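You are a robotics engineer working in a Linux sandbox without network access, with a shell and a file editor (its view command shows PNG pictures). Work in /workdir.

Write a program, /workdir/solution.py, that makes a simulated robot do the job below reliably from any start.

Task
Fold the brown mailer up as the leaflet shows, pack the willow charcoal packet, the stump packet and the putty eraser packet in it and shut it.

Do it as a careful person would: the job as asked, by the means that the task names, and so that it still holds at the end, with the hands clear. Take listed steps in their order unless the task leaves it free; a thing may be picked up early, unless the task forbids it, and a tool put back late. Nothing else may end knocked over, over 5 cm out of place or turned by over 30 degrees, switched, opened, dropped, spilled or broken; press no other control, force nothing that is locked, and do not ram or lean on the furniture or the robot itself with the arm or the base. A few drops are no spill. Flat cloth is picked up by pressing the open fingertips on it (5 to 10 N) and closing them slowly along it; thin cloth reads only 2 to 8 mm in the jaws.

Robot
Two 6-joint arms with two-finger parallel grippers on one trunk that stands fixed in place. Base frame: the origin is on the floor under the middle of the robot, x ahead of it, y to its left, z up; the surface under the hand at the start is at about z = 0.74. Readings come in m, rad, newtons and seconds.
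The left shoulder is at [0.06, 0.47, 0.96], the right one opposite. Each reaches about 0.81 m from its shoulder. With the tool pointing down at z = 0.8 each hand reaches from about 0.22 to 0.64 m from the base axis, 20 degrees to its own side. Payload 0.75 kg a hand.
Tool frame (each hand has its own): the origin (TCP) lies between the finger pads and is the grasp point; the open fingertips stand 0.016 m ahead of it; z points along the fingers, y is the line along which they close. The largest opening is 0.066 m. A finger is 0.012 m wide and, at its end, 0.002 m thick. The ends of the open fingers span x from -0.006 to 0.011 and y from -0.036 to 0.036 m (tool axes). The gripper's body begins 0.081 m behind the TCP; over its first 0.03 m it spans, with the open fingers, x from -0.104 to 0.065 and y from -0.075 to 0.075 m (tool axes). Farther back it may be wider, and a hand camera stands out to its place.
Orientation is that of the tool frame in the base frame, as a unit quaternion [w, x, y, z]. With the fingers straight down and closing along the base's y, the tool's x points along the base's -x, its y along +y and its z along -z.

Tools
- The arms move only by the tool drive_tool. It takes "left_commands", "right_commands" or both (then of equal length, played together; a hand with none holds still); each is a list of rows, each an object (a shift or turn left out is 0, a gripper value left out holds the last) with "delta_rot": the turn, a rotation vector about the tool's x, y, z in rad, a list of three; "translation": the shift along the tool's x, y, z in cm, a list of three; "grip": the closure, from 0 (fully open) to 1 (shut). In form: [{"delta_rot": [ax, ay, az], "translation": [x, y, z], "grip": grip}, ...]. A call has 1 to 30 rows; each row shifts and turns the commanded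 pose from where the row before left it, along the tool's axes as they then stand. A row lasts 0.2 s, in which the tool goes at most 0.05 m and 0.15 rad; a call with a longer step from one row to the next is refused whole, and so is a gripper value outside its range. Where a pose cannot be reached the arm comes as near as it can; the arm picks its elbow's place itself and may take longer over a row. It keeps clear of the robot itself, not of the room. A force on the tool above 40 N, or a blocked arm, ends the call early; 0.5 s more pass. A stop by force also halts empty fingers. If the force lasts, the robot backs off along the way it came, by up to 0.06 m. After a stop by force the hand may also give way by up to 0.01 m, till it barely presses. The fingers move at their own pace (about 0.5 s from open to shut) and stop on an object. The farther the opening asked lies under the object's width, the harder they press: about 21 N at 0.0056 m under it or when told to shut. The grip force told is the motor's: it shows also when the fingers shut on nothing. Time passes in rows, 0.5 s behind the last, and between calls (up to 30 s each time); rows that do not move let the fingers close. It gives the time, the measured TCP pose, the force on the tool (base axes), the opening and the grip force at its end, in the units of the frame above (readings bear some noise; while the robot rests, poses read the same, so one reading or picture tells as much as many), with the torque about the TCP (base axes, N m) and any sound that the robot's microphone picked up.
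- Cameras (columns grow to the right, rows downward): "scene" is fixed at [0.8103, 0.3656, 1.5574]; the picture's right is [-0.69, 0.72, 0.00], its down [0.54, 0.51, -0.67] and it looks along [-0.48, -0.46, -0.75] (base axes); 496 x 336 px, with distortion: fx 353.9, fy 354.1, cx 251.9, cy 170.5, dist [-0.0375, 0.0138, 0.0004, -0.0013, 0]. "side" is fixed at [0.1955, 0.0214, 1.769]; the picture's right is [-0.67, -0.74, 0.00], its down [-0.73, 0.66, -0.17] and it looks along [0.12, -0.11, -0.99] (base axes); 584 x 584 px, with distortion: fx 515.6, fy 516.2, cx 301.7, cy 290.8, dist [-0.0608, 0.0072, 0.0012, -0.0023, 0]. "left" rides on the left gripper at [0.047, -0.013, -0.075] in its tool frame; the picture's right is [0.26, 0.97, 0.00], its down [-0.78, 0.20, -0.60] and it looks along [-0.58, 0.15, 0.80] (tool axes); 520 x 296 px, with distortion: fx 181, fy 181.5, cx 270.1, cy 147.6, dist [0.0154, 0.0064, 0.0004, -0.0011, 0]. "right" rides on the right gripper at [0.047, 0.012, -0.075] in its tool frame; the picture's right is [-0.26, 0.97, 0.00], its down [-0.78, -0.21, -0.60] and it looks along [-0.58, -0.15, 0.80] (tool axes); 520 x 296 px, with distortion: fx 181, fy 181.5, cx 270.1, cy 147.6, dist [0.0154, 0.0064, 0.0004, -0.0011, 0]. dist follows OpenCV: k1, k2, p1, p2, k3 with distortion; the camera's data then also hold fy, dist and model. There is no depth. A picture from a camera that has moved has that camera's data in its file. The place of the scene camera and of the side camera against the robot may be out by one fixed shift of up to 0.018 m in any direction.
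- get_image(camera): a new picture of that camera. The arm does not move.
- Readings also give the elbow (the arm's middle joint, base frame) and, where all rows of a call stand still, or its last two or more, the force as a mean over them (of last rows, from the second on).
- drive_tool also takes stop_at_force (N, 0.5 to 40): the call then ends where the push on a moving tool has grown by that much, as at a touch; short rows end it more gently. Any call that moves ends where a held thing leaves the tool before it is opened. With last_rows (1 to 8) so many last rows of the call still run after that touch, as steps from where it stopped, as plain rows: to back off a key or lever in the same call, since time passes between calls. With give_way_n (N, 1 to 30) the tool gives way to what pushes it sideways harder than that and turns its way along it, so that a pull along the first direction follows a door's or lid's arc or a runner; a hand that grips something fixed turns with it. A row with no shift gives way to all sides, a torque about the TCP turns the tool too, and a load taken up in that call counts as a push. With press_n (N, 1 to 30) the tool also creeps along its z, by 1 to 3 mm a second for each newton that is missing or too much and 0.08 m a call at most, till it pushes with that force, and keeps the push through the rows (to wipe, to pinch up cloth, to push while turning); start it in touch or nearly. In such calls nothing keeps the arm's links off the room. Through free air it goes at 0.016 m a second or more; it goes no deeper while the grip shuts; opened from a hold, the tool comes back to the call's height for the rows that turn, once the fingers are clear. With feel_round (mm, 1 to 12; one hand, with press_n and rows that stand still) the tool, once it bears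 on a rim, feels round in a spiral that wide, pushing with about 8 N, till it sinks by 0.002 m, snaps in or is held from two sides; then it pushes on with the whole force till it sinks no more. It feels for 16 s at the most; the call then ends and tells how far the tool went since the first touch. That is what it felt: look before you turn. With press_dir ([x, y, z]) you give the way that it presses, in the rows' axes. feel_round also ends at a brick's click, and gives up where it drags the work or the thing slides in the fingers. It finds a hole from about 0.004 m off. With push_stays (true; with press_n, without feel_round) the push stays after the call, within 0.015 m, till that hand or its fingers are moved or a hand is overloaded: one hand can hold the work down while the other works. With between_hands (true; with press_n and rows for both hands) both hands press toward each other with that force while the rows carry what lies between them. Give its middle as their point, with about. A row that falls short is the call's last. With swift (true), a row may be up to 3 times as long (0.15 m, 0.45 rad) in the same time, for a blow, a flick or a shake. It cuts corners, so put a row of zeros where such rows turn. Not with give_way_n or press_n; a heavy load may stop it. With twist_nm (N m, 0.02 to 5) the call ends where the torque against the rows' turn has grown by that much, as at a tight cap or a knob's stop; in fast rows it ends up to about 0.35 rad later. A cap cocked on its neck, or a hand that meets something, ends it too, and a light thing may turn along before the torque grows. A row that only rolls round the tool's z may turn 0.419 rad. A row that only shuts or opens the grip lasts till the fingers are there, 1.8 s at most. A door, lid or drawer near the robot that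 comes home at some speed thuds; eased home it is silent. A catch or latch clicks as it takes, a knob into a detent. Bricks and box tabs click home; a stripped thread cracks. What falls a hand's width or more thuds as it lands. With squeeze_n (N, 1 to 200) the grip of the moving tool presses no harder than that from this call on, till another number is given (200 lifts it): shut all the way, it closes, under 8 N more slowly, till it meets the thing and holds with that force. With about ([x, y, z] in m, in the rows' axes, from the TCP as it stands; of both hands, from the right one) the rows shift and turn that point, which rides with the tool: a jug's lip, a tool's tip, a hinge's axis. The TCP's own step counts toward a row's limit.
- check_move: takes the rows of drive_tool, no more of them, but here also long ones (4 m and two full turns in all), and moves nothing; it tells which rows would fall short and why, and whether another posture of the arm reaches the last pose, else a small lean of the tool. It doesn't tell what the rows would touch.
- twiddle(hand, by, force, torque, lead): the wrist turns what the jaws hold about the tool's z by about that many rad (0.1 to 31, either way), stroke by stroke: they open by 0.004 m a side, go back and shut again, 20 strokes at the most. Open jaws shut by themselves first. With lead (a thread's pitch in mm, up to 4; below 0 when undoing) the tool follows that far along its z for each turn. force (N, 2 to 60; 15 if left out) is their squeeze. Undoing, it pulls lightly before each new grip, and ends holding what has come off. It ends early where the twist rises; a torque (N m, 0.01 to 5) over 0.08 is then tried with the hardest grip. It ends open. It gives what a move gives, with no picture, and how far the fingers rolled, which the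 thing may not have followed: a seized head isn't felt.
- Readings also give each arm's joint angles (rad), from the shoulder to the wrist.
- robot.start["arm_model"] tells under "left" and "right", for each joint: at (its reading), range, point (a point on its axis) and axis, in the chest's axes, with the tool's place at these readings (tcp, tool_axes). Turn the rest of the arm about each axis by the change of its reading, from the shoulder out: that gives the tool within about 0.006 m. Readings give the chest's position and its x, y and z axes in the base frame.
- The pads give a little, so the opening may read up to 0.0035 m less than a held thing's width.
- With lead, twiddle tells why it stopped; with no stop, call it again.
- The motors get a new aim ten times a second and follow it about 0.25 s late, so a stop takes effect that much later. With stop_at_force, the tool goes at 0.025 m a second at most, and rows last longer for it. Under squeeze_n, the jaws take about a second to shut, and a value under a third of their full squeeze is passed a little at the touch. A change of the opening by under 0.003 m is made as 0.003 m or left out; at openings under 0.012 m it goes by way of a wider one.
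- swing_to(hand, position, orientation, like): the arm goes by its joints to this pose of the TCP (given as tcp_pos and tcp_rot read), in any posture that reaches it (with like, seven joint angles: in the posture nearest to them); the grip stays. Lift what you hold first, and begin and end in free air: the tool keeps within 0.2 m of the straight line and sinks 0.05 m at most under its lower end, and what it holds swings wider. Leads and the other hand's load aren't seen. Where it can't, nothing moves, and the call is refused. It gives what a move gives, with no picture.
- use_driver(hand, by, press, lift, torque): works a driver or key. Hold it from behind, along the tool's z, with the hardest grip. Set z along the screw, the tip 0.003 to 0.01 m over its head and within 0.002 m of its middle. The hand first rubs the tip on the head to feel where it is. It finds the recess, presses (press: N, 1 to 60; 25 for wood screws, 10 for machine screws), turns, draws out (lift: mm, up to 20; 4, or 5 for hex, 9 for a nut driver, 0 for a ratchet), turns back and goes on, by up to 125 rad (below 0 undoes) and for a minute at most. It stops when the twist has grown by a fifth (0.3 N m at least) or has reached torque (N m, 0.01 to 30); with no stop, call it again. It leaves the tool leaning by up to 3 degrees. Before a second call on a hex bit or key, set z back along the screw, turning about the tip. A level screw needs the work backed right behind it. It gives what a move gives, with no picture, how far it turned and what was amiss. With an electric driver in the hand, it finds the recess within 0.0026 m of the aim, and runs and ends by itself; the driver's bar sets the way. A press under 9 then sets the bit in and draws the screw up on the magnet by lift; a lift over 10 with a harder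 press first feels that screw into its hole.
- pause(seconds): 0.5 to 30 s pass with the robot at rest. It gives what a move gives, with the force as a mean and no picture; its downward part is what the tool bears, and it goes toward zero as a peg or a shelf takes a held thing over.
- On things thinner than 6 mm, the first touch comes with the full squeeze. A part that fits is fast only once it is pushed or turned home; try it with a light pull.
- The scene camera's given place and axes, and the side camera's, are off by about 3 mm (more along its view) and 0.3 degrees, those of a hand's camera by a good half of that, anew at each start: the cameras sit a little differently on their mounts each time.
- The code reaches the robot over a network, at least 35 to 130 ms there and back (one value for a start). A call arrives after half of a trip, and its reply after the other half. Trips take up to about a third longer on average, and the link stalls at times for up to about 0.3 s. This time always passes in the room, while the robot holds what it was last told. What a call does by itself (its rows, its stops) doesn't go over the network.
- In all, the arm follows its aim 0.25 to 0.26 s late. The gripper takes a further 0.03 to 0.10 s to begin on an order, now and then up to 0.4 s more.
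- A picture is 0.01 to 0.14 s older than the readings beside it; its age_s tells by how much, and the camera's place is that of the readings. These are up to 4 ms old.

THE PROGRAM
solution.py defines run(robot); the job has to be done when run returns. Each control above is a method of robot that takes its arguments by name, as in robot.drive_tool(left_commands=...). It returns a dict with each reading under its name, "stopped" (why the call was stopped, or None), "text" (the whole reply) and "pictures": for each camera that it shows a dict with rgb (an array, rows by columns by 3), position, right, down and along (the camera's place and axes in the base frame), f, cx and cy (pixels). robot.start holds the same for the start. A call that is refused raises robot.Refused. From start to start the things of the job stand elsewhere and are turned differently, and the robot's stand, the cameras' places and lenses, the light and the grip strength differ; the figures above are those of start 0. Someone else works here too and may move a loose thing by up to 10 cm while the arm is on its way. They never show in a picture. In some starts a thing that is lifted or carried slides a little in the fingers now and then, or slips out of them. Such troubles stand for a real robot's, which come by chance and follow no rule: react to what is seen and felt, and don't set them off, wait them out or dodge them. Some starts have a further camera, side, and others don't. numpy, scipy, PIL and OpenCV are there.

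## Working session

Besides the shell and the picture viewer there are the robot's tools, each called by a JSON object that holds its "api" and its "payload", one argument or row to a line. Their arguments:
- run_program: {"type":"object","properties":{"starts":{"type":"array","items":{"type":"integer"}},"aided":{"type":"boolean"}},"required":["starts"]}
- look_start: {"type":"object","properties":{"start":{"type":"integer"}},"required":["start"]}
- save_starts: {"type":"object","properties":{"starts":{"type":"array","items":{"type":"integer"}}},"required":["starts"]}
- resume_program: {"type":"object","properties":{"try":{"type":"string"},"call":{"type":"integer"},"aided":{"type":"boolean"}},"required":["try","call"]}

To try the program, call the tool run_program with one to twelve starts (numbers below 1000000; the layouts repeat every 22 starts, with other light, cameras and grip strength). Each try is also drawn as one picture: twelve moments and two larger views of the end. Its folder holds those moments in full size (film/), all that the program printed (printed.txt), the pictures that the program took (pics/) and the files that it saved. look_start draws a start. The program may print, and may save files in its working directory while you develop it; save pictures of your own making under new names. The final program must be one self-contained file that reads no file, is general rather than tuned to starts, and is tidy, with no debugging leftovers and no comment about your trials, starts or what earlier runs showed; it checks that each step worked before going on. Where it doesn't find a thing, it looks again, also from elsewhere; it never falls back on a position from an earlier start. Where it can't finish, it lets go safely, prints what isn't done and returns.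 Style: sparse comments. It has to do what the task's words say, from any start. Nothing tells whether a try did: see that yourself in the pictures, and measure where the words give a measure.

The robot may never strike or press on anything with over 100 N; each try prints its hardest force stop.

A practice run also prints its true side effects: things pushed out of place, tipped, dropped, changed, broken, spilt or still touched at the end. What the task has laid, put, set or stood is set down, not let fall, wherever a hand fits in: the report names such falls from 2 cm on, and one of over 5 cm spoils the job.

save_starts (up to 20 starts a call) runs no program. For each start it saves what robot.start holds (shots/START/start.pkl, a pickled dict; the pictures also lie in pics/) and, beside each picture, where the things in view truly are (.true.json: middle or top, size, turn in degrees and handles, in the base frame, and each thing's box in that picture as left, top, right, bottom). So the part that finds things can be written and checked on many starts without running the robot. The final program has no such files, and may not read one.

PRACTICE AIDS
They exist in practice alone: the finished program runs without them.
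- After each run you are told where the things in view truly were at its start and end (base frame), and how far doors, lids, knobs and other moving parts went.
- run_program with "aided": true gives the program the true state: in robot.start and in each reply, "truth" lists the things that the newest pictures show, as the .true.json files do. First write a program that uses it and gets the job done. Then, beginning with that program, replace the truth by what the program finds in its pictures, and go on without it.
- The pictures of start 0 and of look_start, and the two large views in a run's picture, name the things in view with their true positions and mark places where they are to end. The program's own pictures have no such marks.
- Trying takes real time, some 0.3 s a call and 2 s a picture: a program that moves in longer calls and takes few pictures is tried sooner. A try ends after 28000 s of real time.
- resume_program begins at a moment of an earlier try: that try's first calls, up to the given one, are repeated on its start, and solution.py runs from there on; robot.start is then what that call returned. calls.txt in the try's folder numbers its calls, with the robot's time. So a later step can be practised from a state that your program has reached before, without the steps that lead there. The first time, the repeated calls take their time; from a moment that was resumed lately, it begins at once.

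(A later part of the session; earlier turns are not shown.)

View /workdir/v/ends.png

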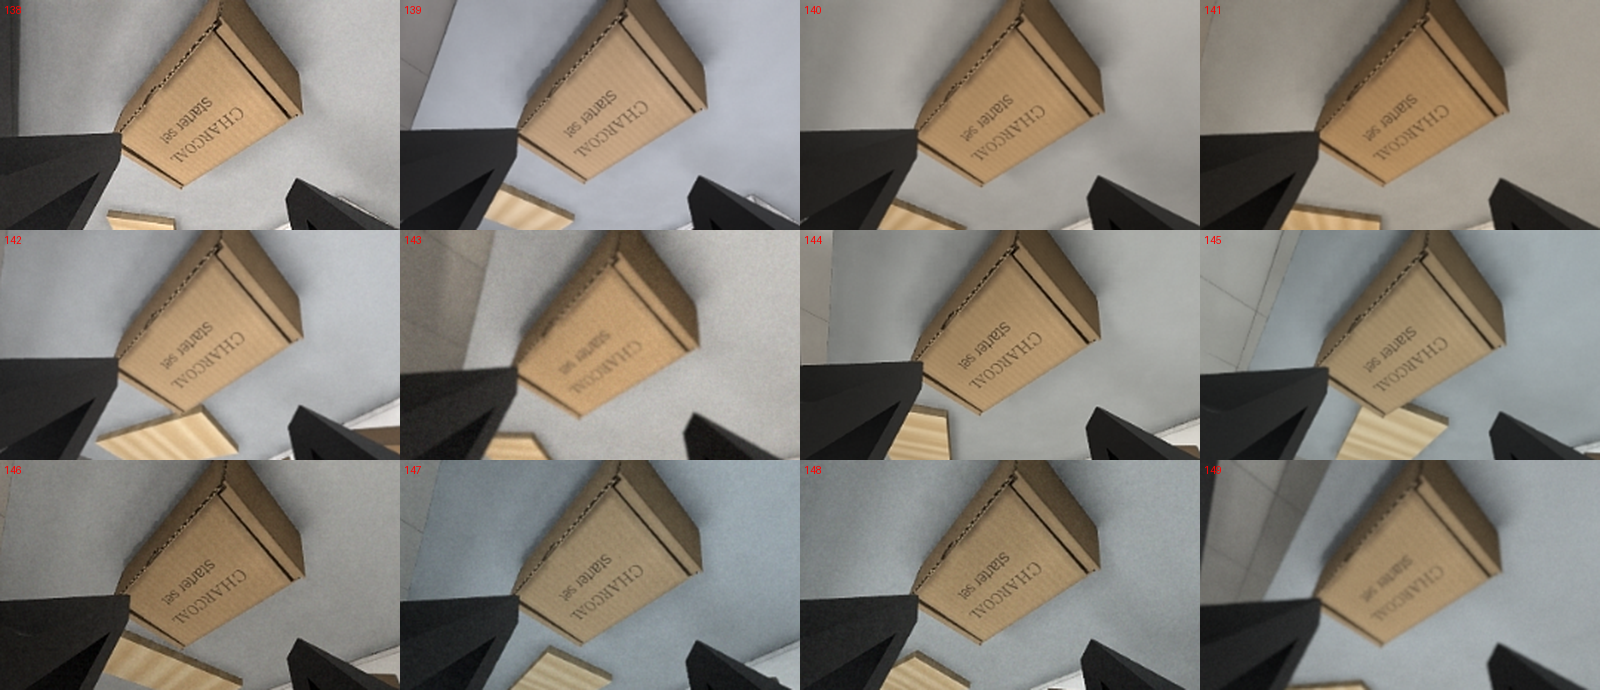

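```bash
cd /workdir && sed -n 620,1150p solution.py
```

```text
    spread = {name: 3 for name, angle in box.angles.items() if abs(angle) > 3 and name not in fixed} | dict.fromkeys(loose, 6)
    found = []
    for start in (box, find_box(views, box, reach, 6 * np.ceil(reach / 20))):
        model = fit(views, start, spread)[0]
        for name in loose:
            options = [model.folded({name: angle}) for angle in range(*SWING[name.split()[-1]], 6)]
            model = max([model] + options, key=lambda m: evidence(views, m) - 0.3 * abs(m.angles[name] - box.angles[name]))
        angles = {name: model.angles[name] for name in loose}
        found.append(fit(views, box.moved(model.place).folded(angles), spread, reaches=(8, 5, 3, 2.5))[0])
    return max(found, key=partial(evidence, views))


def find_block(view, likeness, size, level, spans):
    """The place within spans of a block with that size, colour and level, and how well the picture agrees (up to 1)."""
    xs, ys = (np.arange(low, high, 4.0) for low, high in spans)
    above = sample(likeness, view.project(grid(xs, ys, [TABLE + level + size[2] / 2]))).reshape(len(xs), -1)
    steps = 4 * np.arange(-1 - length(size) // 8, 2 + length(size) // 8)
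    peaks = []
    for yaw in range(0, 180, 10):
        beyond = (abs(grid(steps, steps, [0]) @ rz(np.radians(yaw))) - np.divide(size, 2))[:, :2].max(1).reshape(len(steps), -1)
        inside, band = beyond < 0, abs(beyond - 8) < 6
        scores = cv2.filter2D(above, -1, inside / inside.sum() - 0.5 * band / band.sum(), borderType=cv2.BORDER_CONSTANT)
        i, j = np.unravel_index(scores.argmax(), scores.shape)
        peaks.append((scores.max(), xs[i], ys[j], yaw))
    start = np.array(max(peaks)[1:])

    def silhouette(place):
        hull = ConvexHull(view.project(cuboid(size, place, level)))
        return (pixels @ hull.equations[:, :2].T + hull.equations[:, 2]).max(1), hull.volume

    pixels = np.argwhere(likeness != 0)[:, ::-1]
    pixels = pixels[silhouette(start)[0] < 14]
    values = likeness[pixels[:, 1], pixels[:, 0]]
    place = minimize(lambda place: -np.clip(0.5 - silhouette(place)[0], 0, 1) @ values, start, method="Nelder-Mead",
                     options={"initial_simplex": start + 4 * np.eye(4, 3), "xatol": 0.2, "fatol": 1, "maxfev": 90}).x
    beyond, area = silhouette(place)
    band = values[abs(beyond - 4) < 2] > 0
    return place, values[beyond < 0].sum() / area - band.sum() / (1 + len(band))


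# How each hand is held for a step: azimuth, tilt and roll as for the left side of the blank;
# for "roll" the roll, skew and place along the wall; for a hold the tilt and roll.
ATTITUDE = {
    "left": {"front ear": (-90, 45, 90), "back ear": (-75, 55, 90), "side": (-90, 42, -90), "roll": (90, 13, 0),
             "front": (40, 180), "lid": (65, 180), "tuck": (70, 180), "wing": (30, 0)},
    "right": {"front ear": (-100, 35, 60), "back ear": (-75, 55, 90), "side": (-90, 42, -90), "roll": (90, 15, 1),
              "front": (42, 0), "back": (70, 0), "lid": (70, 180), "tuck": (70, 180), "wing": (32, 0)},
}
HOLDS = {"front": (-98, 37, 40), "back": (95.5, 70, 85), "lid": (172, 50, 100), "tuck": (254, 40, 60), "wing": (165, 111, 45)}
# Place (u, v), skew and roll of the grip on an ear, with its wall flat and with its wall raised.
LOW_GRIP = {"back": (80, 113, 25, -90), "front": (78, 113, 10, -90)}
HIGH_GRIP = {"back": (87, 108, 39, 90), "front": (87, 108, 42, -90)}
CREASING = 30


def latched(side):
    angles = {"outer": 90, "top": 94, "inner": 85, "front ear": 89, "back ear": 89}
    return {"front": 90, "back": 90, **{f"{side} {panel}": angle for panel, angle in angles.items()}}


class Steps:
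    """The moves that fold and pack the mailer, each from where the model has it."""

    fixed, watcher = frozenset(), None

    def expect(self, angles):
        self.box = self.box.folded(angles)

    def rise(self, arm, height=120, back=0):
        p, R = arm.aim()
        p = p - R[:, 2] * back
        arm.move((p, R), (np.r_[p[:2], max(p[2], TABLE + height)], R))

    def lift(self, holder, height):
        p, R = holder.aim()
        holder.move((p + UP * (height - holder.raised), R), step=6)
        holder.raised = height

    def clasp(self, arm, panel):
        if not 0.7 < arm.width < 10:
            raise Trouble(f"the {arm.name} hand did not get hold of the {panel}")
        arm.holds, arm.raised = panel, 0

    def drag(self, shift):
        """Slides the flat blank with both fingertips on its base."""
        arm, box = self.left, self.box
        p, R = box.at(-20, 40), box.lean(0, 0)
        depth = 3 * arm.softness(p)
        self.travel(arm, (p + UP * 70, R), OPEN)
        arm.move((p + UP * 12, R))
        arm.anchor()
        arm.move((p - UP * depth, R), step=3)
        arm.move((p - UP * depth + shift, R), step=10)
        self.box = box.moved(box.place + 0.7 * shift)
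        self.rise(arm)

    def pinch_ear(self, wall, tilt=2.4):
        """Starts the fold of a left ear that lies flat: one fingertip at its edge, the other on top, just past its crease."""
        arm, box = self.left, self.box
        R, inward = box.lean(-90, tilt, -90), -box.axes[:, 1]
        p = box.at(76 if wall == "back" else -76, 107.5)
        depth = 2.6 * arm.softness(p)
        self.travel(arm, (p + UP * 50, R), 58)
        arm.pressing = True
        arm.move((p + UP * 25, R), (p + UP * 8, R), step=9)
        arm.anchor()
        arm.move((p + UP * 0.3, R), step=3)
        p[2] = arm.now()[0][2] - depth
        arm.move((p, R), step=3)
        arm.jaws(0, squeeze=7, rows=1)
        width, tip = arm.width, np.r_[arm.now()[0][:2], p[2] + 1] + toward(R, inward) * arm.width / 2

        def turned(a, lift=0):
            R = box.lean(-90, -a, -90)
            return tip + UP * lift - toward(R, inward) * width / 2, R

        top = max(a for a in range(25, 56, 5) if a == 25 or arm.solve(*turned(a))[1] > 3)
        arm.play([turned(a) for a in (*np.arange(1 - tilt, 4), 6, *range(10, top + 1, 5))])
        arm.pressing = False
        arm.play([turned(top, depth + 1), turned(top - 2, depth + 6)], [0, OPEN])
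        arm.move(turned(top - 8, depth + 16), turned(15, 50), turned(10, 85), step=15)
        self.expect({f"left {wall} ear": spring_back(top + 6)})

    def on_ear(self, wall, angle, ear_angle, u, v, skew, roll):
        R, t = self.box.folded({wall: angle, f"left {wall} ear": ear_angle}).frame(f"left {wall} ear")
        g = 1 if wall == "back" else -1
        return R @ [g * u, v, 0] + t, R @ lean(-90 - g * skew, 90, roll)

    def take_ear(self, wall, angle=45, grip=None):
        """Takes the wall's left ear by its faces, which brings it to angle."""
        arm, ear = self.left, f"left {wall} ear"
        p, R = self.on_ear(wall, self.box.angles[wall], angle, *(grip or LOW_GRIP[wall]))
        astride = p + toward(R, UP) * 36 * sin(self.box.angles[ear] - angle)
        astride[2] = max(astride[2], TABLE + 10.5)
        self.travel(arm, (astride - R[:, 2] * 60 + UP * 15, R), 22)
        arm.move((astride - R[:, 2] * 42, R))
        arm.anchor()
        arm.move((astride, R), step=8)
        arm.jaws(0, rows=1)
        arm.move((p, R), step=3)
        self.clasp(arm, ear)
        self.expect({ear: angle})

    def drop_ear(self):
        arm = self.left
        arm.jaws(30, rows=1)
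        ear, arm.holds, (p, R) = arm.holds, None, arm.aim()
        p = p - toward(R, UP) * 5
        arm.move((p - R[:, 2] * 40, R), (p - R[:, 2] * 60 + self.box.axes[:, 1] * 50 + UP * 30, R))
        self.expect({ear: 25})

    def raise_wall(self, wall):
        """Turns the wall part of the way up by the ear that the left hand holds."""
        top = 84 if wall == "back" else 46
        way = np.r_[np.linspace(0, top, 13)[1:], np.linspace(top, spring_back(top), 7)[1:]]
        self.left.move(*[self.on_ear(wall, a, 45, *LOW_GRIP[wall]) for a in way], step=15)
        self.expect({wall: spring_back(top - 6)})
        self.drop_ear()

    def fold_wall(self, wall, dwell=0):
        """Lays the wall right over by its left ear, so that it springs back to upright."""
        arm, ear, grip = self.left, f"left {wall} ear", HIGH_GRIP[wall]

        def bent(a):
            return np.interp(a, [0, 30, 60, 100, 155], [50, 40, 30, 0, -30])

        def grasp(a):
            p, R = self.on_ear(wall, a, bent(a), *grip)
            return p - UP * np.interp(a, [30, 90], [0, 1.5]), R

        start = self.box.angles[wall]
        self.take_ear(wall, bent(start), grip)
        arm.move(*[grasp(a) for a in np.linspace(start, 152, 24)[1:]], step=15)
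        arm.wait(dwell)
        arm.move(*[grasp(a) for a in np.linspace(152, 90, 11)[1:]], step=15)
        arm.jaws(30, rows=1)
        arm.holds, (p, R) = None, arm.aim()
        arm.move((p - R[:, 2] * 40, R), (p - R[:, 2] * 60 + self.box.axes[:, 1] * 76, R))
        self.expect({wall: 86 if dwell else 73, ear: 3, f"right {wall} ear": -6})

    def hold(self, arm, panel):
        """Takes a panel by its faces: the front wall from above, any other from the side."""
        box, kind = self.box.folded({"front": 92}) if "front" in self.fixed else self.box, panel.split()[-1]
        (tilt, roll), (u, v, depth), (R, t) = ATTITUDE[arm.name][kind], HOLDS[kind], box.frame(panel)
        p, R = R @ [u, v * arm.side, 0] + t, R @ ry(np.sign(u) * np.pi / 2) @ lean(-90 * arm.side, tilt, roll * arm.side)
        self.travel(arm, (p - R[:, 2] * (depth + 20) + UP * 50, R), 44)
        arm.move((p - R[:, 2] * depth, R))
        arm.anchor()
        arm.move((p, R), step=15)
        arm.jaws(0, rows=4)
        self.clasp(arm, panel)
        self.watcher = None

    def let_go(self, arm):
        arm.jaws(36)
        (p, R), depth = arm.aim(), HOLDS[arm.holds.split()[-1]][2]
        arm.holds = None
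        arm.move((p - R[:, 2] * depth, R), (p - R[:, 2] * (depth + 20) + UP * 50, R))

    def carry(self, arm, angle=None, place=None):
        """Slides the box over the table, or turns the held panel, with the arm that holds it."""
        box, panel, (p, R), way = self.box, arm.holds, arm.aim(), []
        p, arm.raised = p - UP * arm.raised, 0
        R0, t0 = box.frame(panel)
        new = np.r_[box.place if place is None else place, box.angles[panel] if angle is None else angle]
        for *place, angle in np.linspace(np.r_[box.place, box.angles[panel]], new, 9)[1:]:
            self.box = box.moved(place).folded({panel: angle})
            R1, t1 = self.box.frame(panel)
            way.append((R1 @ R0.T @ (p - t0) + t1, R1 @ R0.T @ R))
        arm.move(*way, step=10)

    def sweep_ear(self, arm, wall, dwell=CREASING):
        box, s = self.box, arm.side
        panel, g = f"{arm.name} {wall} ear", 1 if wall == "back" else -1
        R = box.lean(*ATTITUDE[arm.name][wall + " ear"], side=s)

        def push(a):
            return box.folded({panel: a}).on(panel, g * np.interp(a, [50, 95], [80, 66]), s * 122, -4), R

        p = push(-25)[0]
        away, clear = box.axes @ [0, s * 70, 45], box.axes @ [0, s * 100, 85]
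        self.travel(arm, (p + clear, R), 0)
        arm.move((p + away, R), (p + away / 4, R))
        arm.anchor()
        arm.move((p, R), *[push(a) for a in range(-12, 154, 11)], step=8)
        arm.settle(3, 1)
        arm.wait(dwell)
        p = push(125)[0]
        arm.move(push(139), (p, R), (p + UP * 60, R), step=7)
        arm.move((p + clear + UP * 25, R))
        self.expect({panel: 86})

    def raise_side(self, arm):
        """The other hand lifts the box, so that a finger gets under the side's free edge and can turn it up."""
        box, s = self.box, arm.side
        inward, R = box.axes @ [0, -s, 0], box.lean(*ATTITUDE[arm.name]["side"], side=s)

        def hook(a, ahead=2.0):
            m = box.folded({arm.name + " outer": a})
            tip = m.on(arm.name + " inner", -25, s * 220, -1.4) + R[:, 2] * 22
            if a + box.angles[arm.name + " top"] + box.angles[arm.name + " inner"] > 48:
                tip = m.on(arm.name + " inner", -25, s * 198, -1.4)
            return tip + inward * ahead + toward(R, inward) * 22 + UP * max(0, TABLE + 7 - tip[2]), R

        p = hook(0, -34)[0]
        self.travel(arm, (p + UP * 110, R), 44)
        self.lift(arm.other, 26)
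        arm.move((p + UP * 14, R))
        arm.anchor()
        arm.move((p, R), step=5)
        arm.move(hook(0), hook(10), step=6)
        self.lift(arm.other, 0)
        arm.move(*[hook(a) for a in np.linspace(12, 96, 22)], step=10)
        arm.move(*[hook(a) for a in range(88, 39, -8)], step=15)
        self.rise(arm, back=50)
        self.expect({arm.name + " outer": 42})

    def roll_side(self, arm):
        """One finger pushes the inner wall over and down, the other comes down outside, and the jaws close."""
        box, s = self.box, arm.side
        inward = box.axes @ [0, -s, 0]
        roll, skew, u = ATTITUDE[arm.name]["roll"]
        R, panels = box.lean(-90, 0, roll, skew, side=s), [f"{arm.name} {panel}" for panel in ("outer", "top", "inner")]
        start, top, slope = box.angles[panels[0]], box.angles[panels[1]], sum(box.angles[panel] for panel in panels)

        def inner(p, opening=48):
            return p - toward(R, inward) * opening / 2, R

        def behind(a, slope, v, h):
            return box.folded(dict(zip(panels, (a, top, slope - a - top)))).on(panels[2], u, s * v, -h)

        if slope - start < 45:
            way = [inner(behind(a, slope + a - start, 200, 10)) for a in np.linspace(start, 84, 8)]
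            p = way[0][0] - inward * 34
            self.travel(arm, (p + UP * 70, R), 48)
            arm.move((p, R))
            arm.anchor()
            arm.move(*way, step=10)
            arm.move(*[inner(box.at(u, s * (85 + 39 * cos(a)), 65 + 37 * sin(a))) for a in range(100, 181, 10)], step=6)
        else:
            way = [inner(behind(a, b, 194, 0), 64) for a, b in np.linspace((start, min(slope, 200)), (90, 200), 10)]
            p = way[0][0] - inward * 12 + UP * 18
            self.travel(arm, (p + UP * 50, R), 64)
            arm.move((p, R))
            arm.anchor()
            arm.move(*way, step=6)
            arm.move(inner(box.at(u, s * 46, 34)), step=5, opening=48)
        self.expect(dict(zip(panels, (55, 60, 20))))
        arm.move(inner(box.at(u, s * 46, 20)), inner(box.at(u, s * 46, 10)), step=6)
        arm.settle(3.5, 1)
        gaps = np.arange(44, 15, -4)
        arm.play([inner(box.at(u, s * (92 - w), 10), w) for w in gaps], gaps, squeeze_n=15)
        p = box.at(u, s * 85.5, 10)
        arm.move((p, R), step=1, opening=0)
        arm.jaws(0, squeeze=21)
        self.expect(latched(arm.name))
        arm.jaws(0, squeeze=6, rows=1)
        arm.move(*[(p, box.lean(-90, -tilt, roll, skew, side=s)) for tilt in (3, 6, 9, 9)])
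        arm.jaws(24, rows=1)
        strip = box.at(u, s * 84.5, 66)
        arm.move((p - R[:, 2] * 40, R), (strip + UP * 26, R))
        for opening in (5, 0):
            arm.move((strip + UP * 10, R), step=5)
            arm.jaws(opening, rows=1)
            arm.anchor()
            arm.pressing = True
            arm.move((strip - UP * (2 + 2.45 * arm.softness(p)), R), step=3)
            arm.pressing = False
        self.rise(arm, back=70)

    def bend_lid(self):
        """Bends the lid back, to make room for the hand."""
        arm, box = self.right, self.box
        R = box.lean(30, 40)

        def push(a):
            return box.folded({"lid": a}).on("lid", 190, -48, 3), R

        p = push(20)[0]
        self.travel(arm, (p - R[:, 2] * 70, R), 0)
        arm.move((p, R))
        arm.anchor()
        arm.move(*[push(a) for a in range(10, -86, -5)], step=12)
        arm.move(*[push(a) for a in range(-75, -14, 10)], (p - R[:, 2] * 70, R), step=15)
        self.expect({"lid": -40})

    def pick(self, p, R, width):
        arm = self.right
        arm.anchor()
        arm.move((p, R), step=6)
        arm.settle(3, 1)
        arm.jaws(0, squeeze=8, rows=1)
        if abs(arm.width - width) > 5:
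            raise Trouble("the packet is not in the jaws as it should be")

    def set_down(self, p, R, aside=np.zeros(3)):
        """Lowers the packet to p; down to the height of the walls it keeps aside by that much."""
        arm = self.right
        over = np.r_[p[:2], TABLE + 100] + aside
        arm.move((over, R), (over - UP * 5, R))
        arm.anchor()
        arm.move((over - UP * 38, R), (p + UP * 8, R), (p, R), step=6)
        arm.settle(2)
        arm.jaws(arm.width + 8, rows=2)
        arm.load = arm.load[:0]
        arm.move((p + UP * 22, R), (over + UP * 20, R), step=12)

    def put(self, level, tilt):
        arm, box = self.right, self.box
        R = box.lean(90, tilt, 180)
        self.travel(arm, (box.at(-15, -170, 115), R))
        self.set_down(box.at(-3, 2, level + 7), R, box.axes @ [6, -10, 0])
        arm.move((box.at(-15, -150, 135), R))

    def bend(self, arm, panel, angle):
        """Creases the tuck or a wing by its faces, while the other hand holds the lid."""
        self.hold(arm, panel)
        self.carry(arm, angle)
        self.carry(arm, spring_back(angle))
        self.let_go(arm)

    def hold_lid(self, arm):
        """Takes the lid from the side, or by its tuck where the wing is in the way."""
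        self.hold(arm, "lid" if self.box.angles[arm.name + " wing"] < 15 else "tuck")
        arm.holds = "lid"

    def tip_lid(self):
        """Bends the lid so far forward that it stays upright when let go."""
        self.carry(self.left, 30)
        self.left.wait(5)
        self.carry(self.left, 6)
        self.let_go(self.left)

    def fold_wing(self, arm):
        """One finger sweeps the wing round while the other passes behind the lid."""
        box, s = self.box, arm.side
        panel, (tilt, roll), F = arm.name + " wing", ATTITUDE[arm.name]["lid"], box.frame("lid")[0]
        R, forward = F @ ry(np.pi / 2) @ lean(-90 * s, tilt, roll * s), F[:, 2]

        def push(a):
            give = 10 * cos(min(a, 110)) * forward - 9 * s * sin(a) * F[:, 1]
            return box.folded({panel: a}).on(panel, 172, s * 117, -3) + give - forward * 30, R

        p = push(0)[0] - forward * 25
        self.travel(arm, (p - R[:, 2] * 60 + UP * 50, R), 60)
        arm.move((p - R[:, 2] * 40, R), (p, R))
        arm.anchor()
        arm.move(*[push(a) for a in range(0, 148, 7)], step=8)
        arm.wait(12)
        p = push(90)[0] + F[:, 1] * s * 40
        arm.move(push(125), push(110), (p, R), (p - R[:, 2] * 40 + UP * 50, R), step=12)
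        self.expect({panel: 90})

    def cage(self, lid, tuck, opening, depth=4):
        """The left hand's pose with one fingertip on the tuck and the other behind the lid."""
        R = self.box.lean(-90, 0, 0, max(lid - 28, -16))
        tip = self.box.folded({"lid": lid, "tuck": tuck}).on("tuck", 257, 25, depth)
        return tip + toward(R, self.box.axes[:, 0]) * opening / 2, R

    def fold_tuck(self):
        """One finger sweeps the tuck over and down, the other comes down behind the lid."""
        arm, lid, tuck = self.left, self.box.angles["lid"], self.box.angles["tuck"]
        p, R = self.cage(lid, tuck, 60, -30)
        self.travel(arm, (p + UP * 40, turn(np.radians(-15) * self.box.axes[:, 0]) @ R), 60)
        arm.move((p, R))
        arm.anchor()
        arm.move(self.cage(lid, tuck, 60), step=8)
        gaps = np.repeat([56, 52, 48, 44, 40], 2)
        arm.play([self.cage(lid, a, w) for a, w in zip(np.linspace(tuck, 125, 11)[1:], gaps)], gaps)
        self.expect({"tuck": 125})
        arm.holds, arm.raised = "lid", 0

    def shut_lid(self):
        """Lowers the lid between the jaws till the tuck is inside the front wall, then presses it home."""
        arm = self.left
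        arm.move(*[self.cage(a, 125, 40) for a in np.linspace(self.box.angles["lid"], 57, 9)], step=10)
        box, back = self.box, self.box.axes[:, 0]

        def press(a, w):
            R = box.lean(-90, 0, 0, np.interp(a, [60, 88], [29, -10]))
            return box.folded({"lid": a}).on("lid", 173, 25, -1.4) - toward(R, back) * w / 2, R

        arm.pressing = True
        angles = np.arange(60, 99, 2)
        gaps = np.interp(angles, [70, 80], [40, 56])
        arm.play([press(a, w) for a, w in zip(angles, gaps)], gaps)
        arm.pressing, arm.holds = False, None
        self.rise(arm, 170)
        self.expect({"lid": 90, "tuck": 90, "right wing": 100})

    def press_lid(self):
        arm, box = self.left, self.box
        R = box.lean(-90, 15)
        way = [(box.folded({"lid": a}).on("lid", 190, 20, -1.4), R) for a in np.arange(box.angles["lid"] - 20, 99, 3)]
        self.travel(arm, (way[0][0] + UP * 50, R), 0)
        arm.move(way[0])
        arm.anchor()
        arm.play(way)
        self.rise(arm, 170)
        self.expect({"lid": 90})


def outside(gaps):
    return length(np.maximum(gaps, 0)) + np.minimum(gaps.max(-1), 0)


def placed(points, places):
    """Points about the origin, turned and shifted to each of the places."""
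    return points @ rz(-np.radians(places[:, 2])) + (places * [1, 1, 0])[:, None]


def thinned(points, cell=12):
    return points[np.unique(np.round(points / cell), axis=0, return_index=True)[1]]


class Room:
    """What the hands and the card have to keep off: the robot's platform, the leaflet, the board with its packets."""

    def __init__(self):
        self.near, self.far, self.board = 190.0, 648.0, None

    def measure(self, blank):
        x = blank.edges()[:, 0]
        self.near, self.far = x.min(), max(self.far, x.min() + 450, x.max() + 25)

    def gap(self, points):
        x, z = points[..., 0], points[..., 2]
        gap = np.minimum(outside(np.stack([x - 185, z - 833], -1)), self.far + 0.68 * np.maximum(z - TABLE - 28, 0) - x)
        if self.board is None:
            return gap
        local = abs((points - [*self.board[:2], TABLE]) @ rz(np.radians(self.board[2])))
        return np.min([gap, outside(local - [70, 130, 18]), outside(local - [58, 105, 34])], 0)


class Ghost:
    """Stands in for an arm while steps are rehearsed, and notes its poses."""

    def __init__(self, arm, box):
        self.arm, self.name, self.side, self.width, self.softness = arm, arm.name, arm.side, 50.0, arm.softness
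        self.opening, self.holds, self.raised, self.load = arm.opening, arm.holds, arm.raised, arm.load
        self.poses, self.openings, self.legs = [], [], []
        if arm.holds:
            p, R = arm.aim()
            self.move((box.local(p) + UP * TABLE, box.axes.T @ R))

    def play(self, poses, opening=None, **_):
        self.openings += list(np.broadcast_to(self.opening if opening is None else opening, len(poses)))
        self.poses += poses
        self.opening = self.openings[-1]

    def move(self, *way, opening=None, **_):
        self.play(list(way), opening)

    def jaws(self, opening, **_):
        self.opening = opening

    def aim(self):
        return self.poses[-1]

    def solve(self, *_):
        return None, 0

    def rest(self, *_):
        pass

    now, anchor, settle, wait = aim, rest, rest, rest

    def slack(self, places):
        p, R = map(np.array, zip(*self.poses))
        q, slack = self.arm.solve(placed(p, places), rz(np.radians(places[:, 2]))[:, None] @ R)
        jumps = abs(np.diff(q, axis=1, prepend=q[:, :1])).max(2)
        jumps[:, self.legs] = 0
        return np.where(jumps.max(1) > 2.5, -50, slack.min(1))

    def can_carry(self, places):
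        """Whether the arm can take what it holds through these places."""
        p, R = self.poses[0]
        q, slack = self.arm.solve(placed(p[None], places)[:, 0], rz(np.radians(places[:, 2])) @ R)
        return slack.min() >= min(slack[0], 0) and abs(np.diff(q, axis=0)).max() < 1

    def sweep(self):
        return np.vstack([self.arm.hand(w) @ R.T + p for (p, R), w in zip(self.poses, self.openings)])


class Rehearsal(Steps):
    """Goes through steps with the mailer at the origin and without moving, to tell where there is room for them."""

    def __init__(self, job, script):
        self.left, self.right = Ghost(job.left, job.box), Ghost(job.right, job.box)
        self.left.other, self.right.other = self.right, self.left
        self.room, self.box, self.fixed = job.room, job.box.moved((0, 0, 0)), job.fixed
```

```bash
cd /workdir && sed -n 1150,1680p solution.py
```

```text
        self.room, self.box, self.fixed = job.room, job.box.moved((0, 0, 0)), job.fixed
        self.edges = thinned(self.box.edges())
        self.card = self.edges[(self.edges[:, 2] < TABLE + 50) | (self.edges[:, 0] > 150)]
        self.rests = np.array([(-51, -88, 0), (-51, 88, 0) if self.box.angles["front"] > 60 else (-96, 133, 0)])
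        for step, *arguments in script:
            step(self, *[getattr(self, a.name) if isinstance(a, Arm) else a for a in arguments])

    def travel(self, arm, pose, opening=None):
        arm.legs.append(len(arm.poses))
        arm.move(pose, opening=opening)

    def clasp(self, arm, panel):
        arm.holds, arm.raised = panel, 0

    def margins(self, places, card=np.zeros((0, 3))):
        ghosts = [ghost for ghost in (self.left, self.right) if ghost.poses]
        margins = np.min([ghost.slack(places) for ghost in ghosts], 0)
        hands = thinned(np.vstack([ghost.sweep() for ghost in ghosts]))
        points = np.vstack([hands[(hands[:, 2] < 870) | (hands[:, 0] > 180)], card])
        for i in np.nonzero(margins > -5)[0]:
            margins[i] = min(margins[i], self.room.gap(placed(points, places[i:i + 1])).min())
        return margins

    def best_place(self, start, home, avoid=None):
        """A place near home that has room for the steps, keeps the card off the points to avoid and can be reached from start."""
        places = np.vstack([start, grid(np.arange(320, 461, 14.0), np.arange(40, 311, 18), np.arange(-35, 22, 7))])
        margins = np.minimum(self.margins(places, self.card), placed(self.rests, places)[..., 0].min(1) - self.room.near + 20)
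        if avoid is not None:
            gaps = cKDTree(avoid).query(placed(self.edges, places), distance_upper_bound=45)[0]
            margins = np.minimum(margins, gaps.min(1) - 20)
        worth = np.minimum(margins, 15) - length((places - home) * [1, 1, 4]) / 16
        worth[0] += 3
        holder = self.left if self.left.arm.holds else self.right
        for i in np.argsort(-worth):
            way = np.linspace(start, places[i], 9)
            gaps = self.room.gap(placed(self.card, way)).min(1)
            if gaps.min() >= min(gaps[0], gaps[-1], 12) - 2 and holder.can_carry(way):
                return places[i], margins[i]


# Azimuth from the way out from the shoulder, tilt, roll and distance of the pictures for calibration.
SURVEY = ((0, 0, 0, 360), (-35, 25, 70, 290), (0, 40, 150, 280), (50, 30, 0, 270), (35, 25, -70, 290), (0, 15, -140, 260), (-50, 35, 0, 270))
# Where the mailer is best worked on, if there is room.
FLAT, SIDES, PACKING = (372, 225, -7), {"left": (385, 148, 0), "right": (375, 115, 0)}, (370, 90, -5)
# Places to look at when something is searched for.
SEARCH = ((430, -240), (420, -60), (420, -420), (300, -200), (540, -200), (400, 120), (400, 300))
RIGHT_EARS = ("right back ear", "right front ear")
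BOARD = (140, 260, 18)
# The colours in which each packet may show, and its size.
PACKETS = {"willow charcoal": (("black", "grey"), (115, 40, 16)), "stump": (("yellow",), (105, 36, 16)),
           "putty eraser": (("blue",), (50, 40, 16))}


class Seeing(Steps):
    """Gets the hands about, and keeps the model of the scene true to the pictures."""

    def __init__(self, robot):
        self.left, self.right = Arm(robot, "left"), Arm(robot, "right")
        self.left.other, self.right.other = self.right, self.left
        self.room, self.box, self.seen, self.packed = Room(), Mailer(375, 150, 0), None, {}

    def clearance(self, arm):
        """A function that tells how near the arm comes to anything at each of some joint positions."""
        others, girth = arm.other.cloud(arm.other.q_aim, arm.other.opening)
        things, forearm = cKDTree(np.vstack([self.box.surface(10), others[girth == 0]])), cKDTree(others[girth > 0])

        def gaps(joints, opening):
            points, girth = arm.cloud(joints, opening)
            near = [tree.query(points, distance_upper_bound=120)[0] for tree in (things, forearm)]
            return (np.min([near[0], near[1] - 40, self.room.gap(points), points[..., 2] - TABLE], 0) - girth).min(-1)

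        return gaps

    def travel(self, arm, pose, opening=None):
        """Through free air to pose, by the shortest of a few ways that keeps clear of everything."""
        gaps, (p0, R0), (p1, R1), routes = self.clearance(arm), arm.aim(), pose, []
        upright = [(np.array([330, 300 * arm.side, 1000]), lean(-40 * arm.side, 15))]
        for via in ([], upright):
            for up, out, back in ((0, 0, 0), (50, 0, 0), (0, 0, 50), (30, 60, 0), (110, 0, 0), (90, 120, 0)):
                shift = [0, out * arm.side, up]
                ends = [[(p + shift - R[:, 2] * back, R)] for p, R in ((p0, R0), (p1, R1))]
                ends = [end if up + back and arm.solve(*end[0])[1] > 0 else [] for end in ends]
                joints = arm.arc(ends[0] + via + ends[1] + [pose])
                cost = (np.maximum(28 - gaps(joints, max(arm.opening, opening or 0)), 0) ** 2).sum()
                routes.append((cost + 4 * len(joints), joints))
                if cost < 4:
                    break
            if cost < 4:
                break
        arm.drive(min(routes, key=lambda route: route[0])[1], opening)

    def park(self, arm):
        self.travel(arm, (np.array([260.0, 560.0 * arm.side, 980.0]), lean(20 * arm.side, 10)), OPEN)

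    def snap(self, arm):
        arm.wait(0.5)
        self.seen = View(arm, arm.call("get_image", camera=arm.name)["pictures"][arm.name])
        return self.seen

    def view(self, arm, target, azimuth=None, tilt=0, roll=0, distance=300):
        """A picture of target from about that direction and distance."""
        gaps, changes = self.clearance(arm), grid(np.arange(-60, 61, 15), [-10, 0, 10, 20, 30], [0, 40, 80])
        azimuth = self.outward(arm, target) if azimuth is None else azimuth
        for turned, tilted, farther in changes[np.argsort(length(changes * [1, 1.5, 0.5]), kind="stable")]:
            R = lean(azimuth + turned, tilt + tilted, roll)
            p = target - R @ ([43, -12 * arm.side, -91] + (distance + farther) * np.array([-0.27, 0.08 * arm.side, 0.96]))
            q, slack = arm.solve(p, R)
            if slack > 3 and gaps(q, OPEN) > 30:
                self.travel(arm, (p, R), OPEN)
                break
        return self.snap(arm)

    def outward(self, arm, target):
        return np.degrees(np.arctan2(*(target - arm.shoulder)[1::-1]))

    def calibrate(self):
        """Finds the flat blank, and by pictures of it from all round where the hands truly are."""
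        outlines = []
        for arm, attitudes in ((self.left, SURVEY[:-1]), (self.right, SURVEY), (self.left, SURVEY[-1:])):
            self.park(arm.other)
            for azimuth, tilt, roll, distance in attitudes:
                target = self.box.at(40, 0)
                view = self.view(arm, target, self.outward(arm, target) + azimuth * arm.side, tilt, roll * arm.side, distance)
                box = find_box([view], self.box, *((56, 12) if outlines else (182, 54)))
                box, outline = fit([view], box, {}, place=(0.01, 0.01, 0.01), nudge=(30, 6), reaches=(16, 12, 8, 5, 3, 2.5))
                if box.agreement > 0.5:
                    outlines += outline
                    self.box, error = calibrate((self.left, self.right), outlines, self.box if len(outlines) > 1 else box)
        if len(outlines) < 11 or box.agreement <= 0.5 or error > 0.8:
            raise Trouble("the pictures of the flat mailer do not agree")
        self.room.measure(self.box)

    def look(self, arm, *loose):
        """Finds the mailer anew, from more sides if need be; the loose creases may be at any angle."""
        views, best, expected = [], None, self.box.place
        for azimuth, tilt, distance, reach in ((-60, 25, 300, 28), (-105, 15, 340, 126), (-15, 10, 380, 210)):
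            centre = self.box.at(15, 20 * arm.side, 35)
            target = (centre + np.mean([self.box.middle(name) for name in loose] or [centre], axis=0)) / 2
            views.append(self.view(arm, target, self.box.yaw + azimuth * arm.side, tilt, 0, distance))
            box = locate(views[-2:], self.box, loose, self.fixed, reach)
            if box.agreement > 0.4 and (best is None or box.agreement > best.agreement - 0.1):
                best, self.box = box, self.box.moved(box.place)
                surprise = len(views) == 1 and any(abs(box.angles[name] - self.box.angles[name]) > 18 for name in loose)
                if box.agreement > 0.55 and all(box.doubt[name] < 2.5 for name in loose[:2]) and not surprise:
                    break
        if best is None:
            raise Trouble("the mailer does not look as it should")
        self.box, self.watcher = best, arm
        if arm.other.holds and length((best.place - expected) * [1, 1, 2]) > 35:
            raise Trouble("the mailer is not held as it should be")

    def spot_board(self, view):
        wood = view.likeness("board") * (view.heights(self.box) < 0)
        place, quality = find_block(view, wood, BOARD, 0, ((self.room.near, self.room.far), (-600, 200)))
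        if quality > 0.5:
            self.room.board = place
        return place, quality

    def find_board(self):
        for x, y in SEARCH:
            place, quality = self.spot_board(self.view(self.right, np.array([x, y, TABLE]), distance=400))
            if 0.2 < quality < 0.8:
                quality = self.spot_board(self.view(self.right, np.r_[place[:2], TABLE], distance=380))[1]
            if quality > 0.5:
                return
        raise Trouble("the board with the packets is not to be seen")

    def levels(self, place):
        """The heights at which a packet may lie at that place."""
        p = np.r_[place[:2], TABLE]
        if (abs(self.box.local(p)[:2]) < (50, 82)).all():
            return [CARD + 16 * layer for layer in range(len(self.packed) + 1)]
        beyond = (abs((p[:2] - self.room.board[:2]) @ rz(np.radians(self.room.board[2]))[:2, :2]) - np.divide(BOARD[:2], 2)).max()
        return [BOARD[2]] * int(beyond < 12) + [0] * int(beyond > -12)

    def spot(self, view, name, near=None):
        """The packet's place and level in this view, or None."""
        (colours, size), heights, found = PACKETS[name], view.heights(self.box), []
        spans = ((self.room.near, self.room.far + 30), (-620, 420)) if near is None else near[:2, None] + [-50, 50]
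        for likeness in map(view.likeness, colours):
            for level in {*self.levels(self.box.place), 0, BOARD[2]} if near is None else self.levels(near):
                place, quality = find_block(view, likeness * (heights < level + size[2]), size, level, spans)
                if level in self.levels(place) and quality > 0.45:
                    found.append((quality, place, level))
        return max(found, key=lambda one: one[0])[1:] if found else None

    def find_packet(self, name):
        for x, y in (self.room.board[:2], self.box.place[:2], *SEARCH):
            view = self.view(self.right, np.array([x, y, TABLE + 20]), distance=340)
            self.spot_board(view)
            found = self.spot(view, name)
            if found:
                return found
        raise Trouble(f"the {name} packet is not to be seen")


class Job(Seeing):
    doing, setbacks, source = "starting", 0, None

    def room_for(self, *script):
        return Rehearsal(self, script).margins(self.box.place[None])[0]

    def shift(self, home, *script, avoid=None):
        """Slides the held box to where there is room for the steps of script; tells whether it moved."""
        place, margin = Rehearsal(self, script).best_place(self.box.place, home, avoid)
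        moving = length(place - self.box.place) > 0
        if moving:
            self.carry(self.left if self.left.holds else self.right, place=place)
        return moving

    def station(self, home, *script, avoid=None):
        """As shift, and leaves the box's place freshly seen by the free hand."""
        holder = self.left if self.left.holds else self.right
        for _ in range(3):
            if not self.shift(home, *script, avoid=avoid) and self.watcher is holder.other:
                return
            self.lift(holder, -2)
            self.look(holder.other)
            if self.room_for(*script) > 4:
                return

    def grip(self, arm, panel, home):
        """Has arm hold the panel; where it has no room for that, the other hand first slides the box."""
        if arm.holds:
            return
        if self.room_for((Steps.hold, arm, panel)) < min(5, self.room_for((Steps.hold, arm.other, "front"))):
            self.hold(arm.other, "front")
            self.shift(home, (Steps.hold, arm, panel))
            self.let_go(arm.other)
            self.look(arm.other)
        self.hold(arm, panel)

    def free_hands(self):
        """Lets go and backs out, from wherever a step broke off."""
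        self.expect({name: min(angle, 103) for name, angle in self.box.angles.items()})
        for arm in sorted((self.left, self.right), key=lambda arm: arm.holds is not None):
            arm.pressing, arm.holds = False, None
            arm.sync()
            with suppress(Trouble):
                arm.wait(1)
                if len(arm.load) and arm.width > 30:
                    self.rise(arm, 115)
                    self.travel(arm, (self.source[0] + UP * 90, self.source[1]))
                    self.set_down(*self.source)
            arm.load = arm.load[:0]
            for height in (0, 170):
                with suppress(Trouble):
                    if arm.now()[0][2] < TABLE + 230:
                        if arm.opening < 44:
                            arm.jaws(np.clip(arm.width + 12, 30, OPEN))
                        self.rise(arm, height, 35)
                arm.sync()
            with suppress(Trouble):
                self.park(arm)

    def achieve(self, what, action, inspect=None, done=None):
        """Repeats action till inspect has shown it to be done; without these two, till it ends without trouble."""
        self.doing, self.setbacks, informed = what, 0, True
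        for _ in range(7):
            try:
                if informed:
                    if done and done():
                        return
                    informed = False
                    action()
                    if not done:
                        return
                if inspect:
                    inspect()
                informed = True
            except Trouble as trouble:
                print(f"{what}: {trouble}")
                self.setbacks += 1
                self.free_hands()
        if not (done and informed and done()):
            raise Trouble("it did not work in several tries")

    def crease(self, panel, least, arm, action, *loose):
        self.achieve(f"folding the {panel} panel", action, lambda: self.look(arm, panel, *loose), lambda: self.box.angles[panel] > least)

    def room_at_ear(self, wall):
        return self.room_for((Steps.pinch_ear, wall), (Steps.take_ear, wall), (Steps.drop_ear,))

    def start_ear(self, wall):
        ear = f"left {wall} ear"
        for tilt in (2.4, 2.0, 2.8, 2.4):
            if self.box.angles[ear] > (20 if self.setbacks else 12.5):
                break
            self.pinch_ear(wall, tilt)
            self.look(self.left, ear)
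        self.take_ear(wall)

    def make_room(self):
        """Brings the flat blank nearer to where the left hand can get at its back ear."""
        if self.room_at_ear("front") > 4:
            self.start_ear("front")
            self.shift(FLAT, (Steps.drop_ear,), (Steps.pinch_ear, "back"), (Steps.take_ear, "back"))
            self.drop_ear()
        else:
            self.drag(np.r_[(FLAT - self.box.place)[:2] / 2, 0])

    def start_wall(self, wall):
        self.start_ear(wall)
        then = [(Steps.pinch_ear, "front"), (Steps.take_ear, "front")] if wall == "back" else []
        self.shift(FLAT, (Steps.raise_wall, wall), (Steps.fold_wall, wall), *then)
        self.raise_wall(wall)

    def first_ear(self):
        L, R, home = self.left, self.right, SIDES["left"]
        self.grip(R, "front", home)
        self.station(home, (Steps.carry, R, 79), (Steps.sweep_ear, L, "front"), (Steps.carry, R, 89), (Steps.let_go, R), (Steps.hold, R, "back"))
        self.carry(R, 79)
        self.look(L)
        self.sweep_ear(L, "front")

    def stand_front(self):
        self.grip(self.right, "front", SIDES["left"])
        self.carry(self.right, 89)
        self.let_go(self.right)
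        self.look(self.left, "front")

    def at_side(self, arm, step, *arguments, then=()):
        """Does a step at the arm's side of the box, while the other hand holds it."""
        holder, home = arm.other, SIDES[arm.name]
        self.grip(holder, "back" if holder is self.right else "front", home)
        self.station(home, (step, arm, *arguments), *then)
        step(self, arm, *arguments)

    def start_side(self, arm):
        self.at_side(arm, Steps.raise_side)
        if arm is self.left:
            self.carry(arm.other, 89)
        self.lift(arm.other, -2)

    def least(self, panels):
        return min(self.box.angles[panel] for panel in panels)

    def right_ear(self):
        self.at_side(self.right, Steps.sweep_ear, "back" if self.box.angles["right back ear"] <= 78 else "front")

    def start_right_side(self):
        """An ear that stands out would block the rising wall."""
        if self.least(RIGHT_EARS) <= 78:
            self.right_ear()
        else:
            self.start_side(self.right)

    def latch(self, arm):
        outer, top, inner = (f"{arm.name} {panel}" for panel in ("outer", "top", "inner"))
        clicks, tries = arm.clicks, []

        def action():
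            tries.append(arm)
            if arm is self.left and not self.right.holds:
                self.stand_front()
                self.grip(self.right, "back", SIDES["left"])
                self.carry(self.right, 89)
            self.at_side(arm, Steps.roll_side, then=[(Steps.let_go, arm.other)])
            if arm is self.left:
                self.let_go(arm.other)

        def inspect():
            self.look(arm, *(() if arm.clicks > clicks else (outer, inner, top, *sorted({"front", "back"} - self.fixed))))

        def done():
            angles = self.box.angles
            return arm.clicks > clicks or len(tries) > 1 and angles[outer] > 82 and angles[top] + angles[inner] > 165

        self.achieve(f"rolling in the {arm.name} wall", action, inspect, done)
        self.expect(latched(arm.name))
        self.fixed |= set(latched(arm.name))

    def open_lid(self):
        self.grip(self.left, "front", PACKING)
        self.station(PACKING, (Steps.bend_lid,))
        self.bend_lid()

    def accept(self, name, place, level):
        """Counts the packet as packed if it lies inside the box, clear of the walls and the lid."""
        if (abs(self.box.local(cuboid(PACKETS[name][1], place, level))) < (46, 75, 58)).all():
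            self.packed[name] = place
        return name in self.packed

    def choose_grasp(self, p, yaw, level, inside):
        """The hand's attitude for taking a packet at p, and its tilt in the box; moves the box to where both have room."""
        arm, options, plans = self.right, [], []
        for end, tilt, skew in grid((0, 180), (22, 28, 34)[:len(self.packed) + 1], (0, -10, 10)):
            R = lean(yaw + end, tilt, 180, skew)
            slack = min(arm.solve(p, R)[1], arm.solve(p + UP * 80, R)[1], 15)
            options.append((slack - abs(wrap(yaw + end - self.box.yaw - 90)) / 60 - tilt / 6 - abs(skew) / 2, slack, R, tilt))
        options.sort(key=lambda option: -option[0])
        if inside:
            return options[0][2:]
        for _, slack, R, tilt in options[:6]:
            way = np.vstack([arm.hand(OPEN) @ R.T + p + UP * height for height in range(0, 101, 20)])
            margin = Rehearsal(self, [(Steps.put, level, tilt)]).best_place(self.box.place, PACKING, way)[1]
            plans.append((min(slack, margin), way, R, tilt))
            if plans[-1][0] > 8:
                break
        way, R, tilt = max(plans, key=lambda plan: plan[0])[1:]
        self.station(PACKING, (Steps.put, level, tilt), avoid=way)
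        return R, tilt

    def transfer(self, name):
        """Takes a packet from wherever it lies, by its long sides, and sets it on the others in the box."""
        arm, size, goal = self.right, PACKETS[name][1], CARD + 16 * len(self.packed)
        self.grip(self.left, "front", PACKING)
        place, level = self.find_packet(name)
        if self.accept(name, place, level):
            return
        p, inside = np.r_[place[:2], TABLE + level + 7], self.levels(place)[0] == CARD
        R, tilt = self.choose_grasp(p, place[2], goal, inside)
        self.travel(arm, (p + UP * 75, R), size[1] + (10 if inside else 22))
        for leeway in (25, 8):
            found = self.spot(self.snap(arm), name, place)
            if found and self.accept(name, *found):
                return self.rise(arm, 135)
            turned = wrap(found[0][2] - place[2], 180) if found else 0
            if not found or length(found[0][:2] - place[:2]) > leeway or abs(turned) > leeway:
                raise Trouble(f"the {name} packet is not where it was")
            place, level = found
            p, R = np.r_[place[:2], TABLE + level + 7], rz(np.radians(turned)) @ R
            arm.move((p + UP * 30, R))
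        self.pick(p, R, size[1])
        arm.load, self.source = (cuboid(size, place, level) - p) @ R, (p, R)
        arm.move((p + UP * 20, R), (np.r_[p[:2], TABLE + 100], R), step=15)
        self.put(goal, tilt)

    def pack(self, name):
        def inspect():
            self.look(self.right)
            for again in (False, True):
                view = self.view(self.right, self.box.at(0, 0, 20), self.box.yaw + 20) if again else self.seen
                found = self.spot(view, name, self.box.place)
                if name in self.packed or found and self.accept(name, *found):
                    return

        self.achieve(f"packing the {name} packet", lambda: self.transfer(name), inspect, lambda: name in self.packed)

    def ready_lid(self):
        L, R = self.left, self.right
        self.grip(L, "front", PACKING)
        self.station(SIDES["right"], (Steps.let_go, L), (Steps.hold, R, "lid"), (Steps.bend, L, "tuck", 138), (Steps.carry, R, 0),
                     (Steps.bend, L, "left wing", 66), (Steps.fold_wing, L), (Steps.hold_lid, L), (Steps.let_go, R),
                     (Steps.bend, R, "right wing", 66), (Steps.fold_wing, R), (Steps.tip_lid,), (Steps.fold_tuck,), (Steps.shut_lid,))
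        self.let_go(L)
        self.look(R, "lid")

    def start_tuck(self):
        if not self.right.holds:
            self.hold(self.right, "lid")
        self.look(self.left, "lid")
        self.bend(self.left, "tuck", 138)

    def wing(self, arm):
        panel, holder = arm.name + " wing", arm.other
        if not holder.holds:
            self.look(holder, "lid", "tuck")
            self.hold_lid(holder)
        if arm.holds:
            self.let_go(arm)
        self.carry(holder, 0)
        holder.settle(4, 1)
        self.look(arm)
        if self.box.angles[panel] < 22:
            self.bend(arm, panel, 66)
        self.fold_wing(arm)

    def close(self):
        if self.box.angles["lid"] > 62:
            return self.press_lid()
        if self.left.holds:
            self.tip_lid()
        self.look(self.left, "lid", "tuck")
        self.fold_tuck()
        self.look(self.right, "lid", "tuck")
        self.park(self.right)
        self.shut_lid()

    def walls(self):
        L = self.left
        self.achieve("making room", self.make_room, lambda: self.look(L, "left front ear"),
                     lambda: self.room_at_ear("back") > np.clip(self.room_at_ear("front"), 4, 8))
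        for wall, upright, dwell in (("back", 62, 0), ("front", 81, 25)):
            self.crease(wall, 11, L, partial(self.start_wall, wall), f"left {wall} ear")
            self.crease(wall, upright, L, partial(self.fold_wall, wall, dwell), f"left {wall} ear")

    def left_side(self):
        L = self.left
        self.crease("left front ear", 80, L, self.first_ear)
        self.achieve("righting the front wall", self.stand_front, lambda: self.look(L, "front"))
        self.crease("left back ear", 62, L, partial(self.at_side, L, Steps.sweep_ear, "back", 12))
        self.crease("left outer", 25, L, partial(self.start_side, L), "left inner")
        self.latch(L)

    def right_side(self):
        R = self.right
        self.achieve("finding the board", self.find_board)
        self.crease("right back ear", 78, R, self.right_ear)
        self.achieve("folding the right ears", self.right_ear, lambda: self.look(R, *RIGHT_EARS), lambda: self.least(RIGHT_EARS) > 78)
        self.crease("right outer", 25, R, self.start_right_side, "right inner", *RIGHT_EARS)
        self.latch(R)

    def packets(self):
        self.achieve("bending the lid back", self.open_lid, lambda: self.look(self.right, "lid"), lambda: self.box.angles["lid"] < -25)
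        for name in PACKETS:
            self.pack(name)

    def lid(self):
        L, R = self.left, self.right
        self.achieve("making room for the lid", self.ready_lid, lambda: self.look(R, "lid"))
        self.crease("tuck", 35, L, self.start_tuck, "lid")
        for arm in (L, R):
            self.crease(arm.name + " wing", 83, arm, partial(self.wing, arm), "lid")
        self.crease("lid", 84, L, self.close)

    def begin(self):
        self.achieve("finding the mailer", self.calibrate)
        self.achieve("finding the board", self.find_board)


def run(robot):
    job = Job(robot)
    try:
        for part in (job.begin, job.walls, job.left_side, job.right_side, job.packets, job.lid):
            part()
        print("The mailer is folded, packed and shut.")
    except Exception as error:
        print(f"Not done: {job.doing}, and all that comes after it ({error}).")
    job.free_hands()
```

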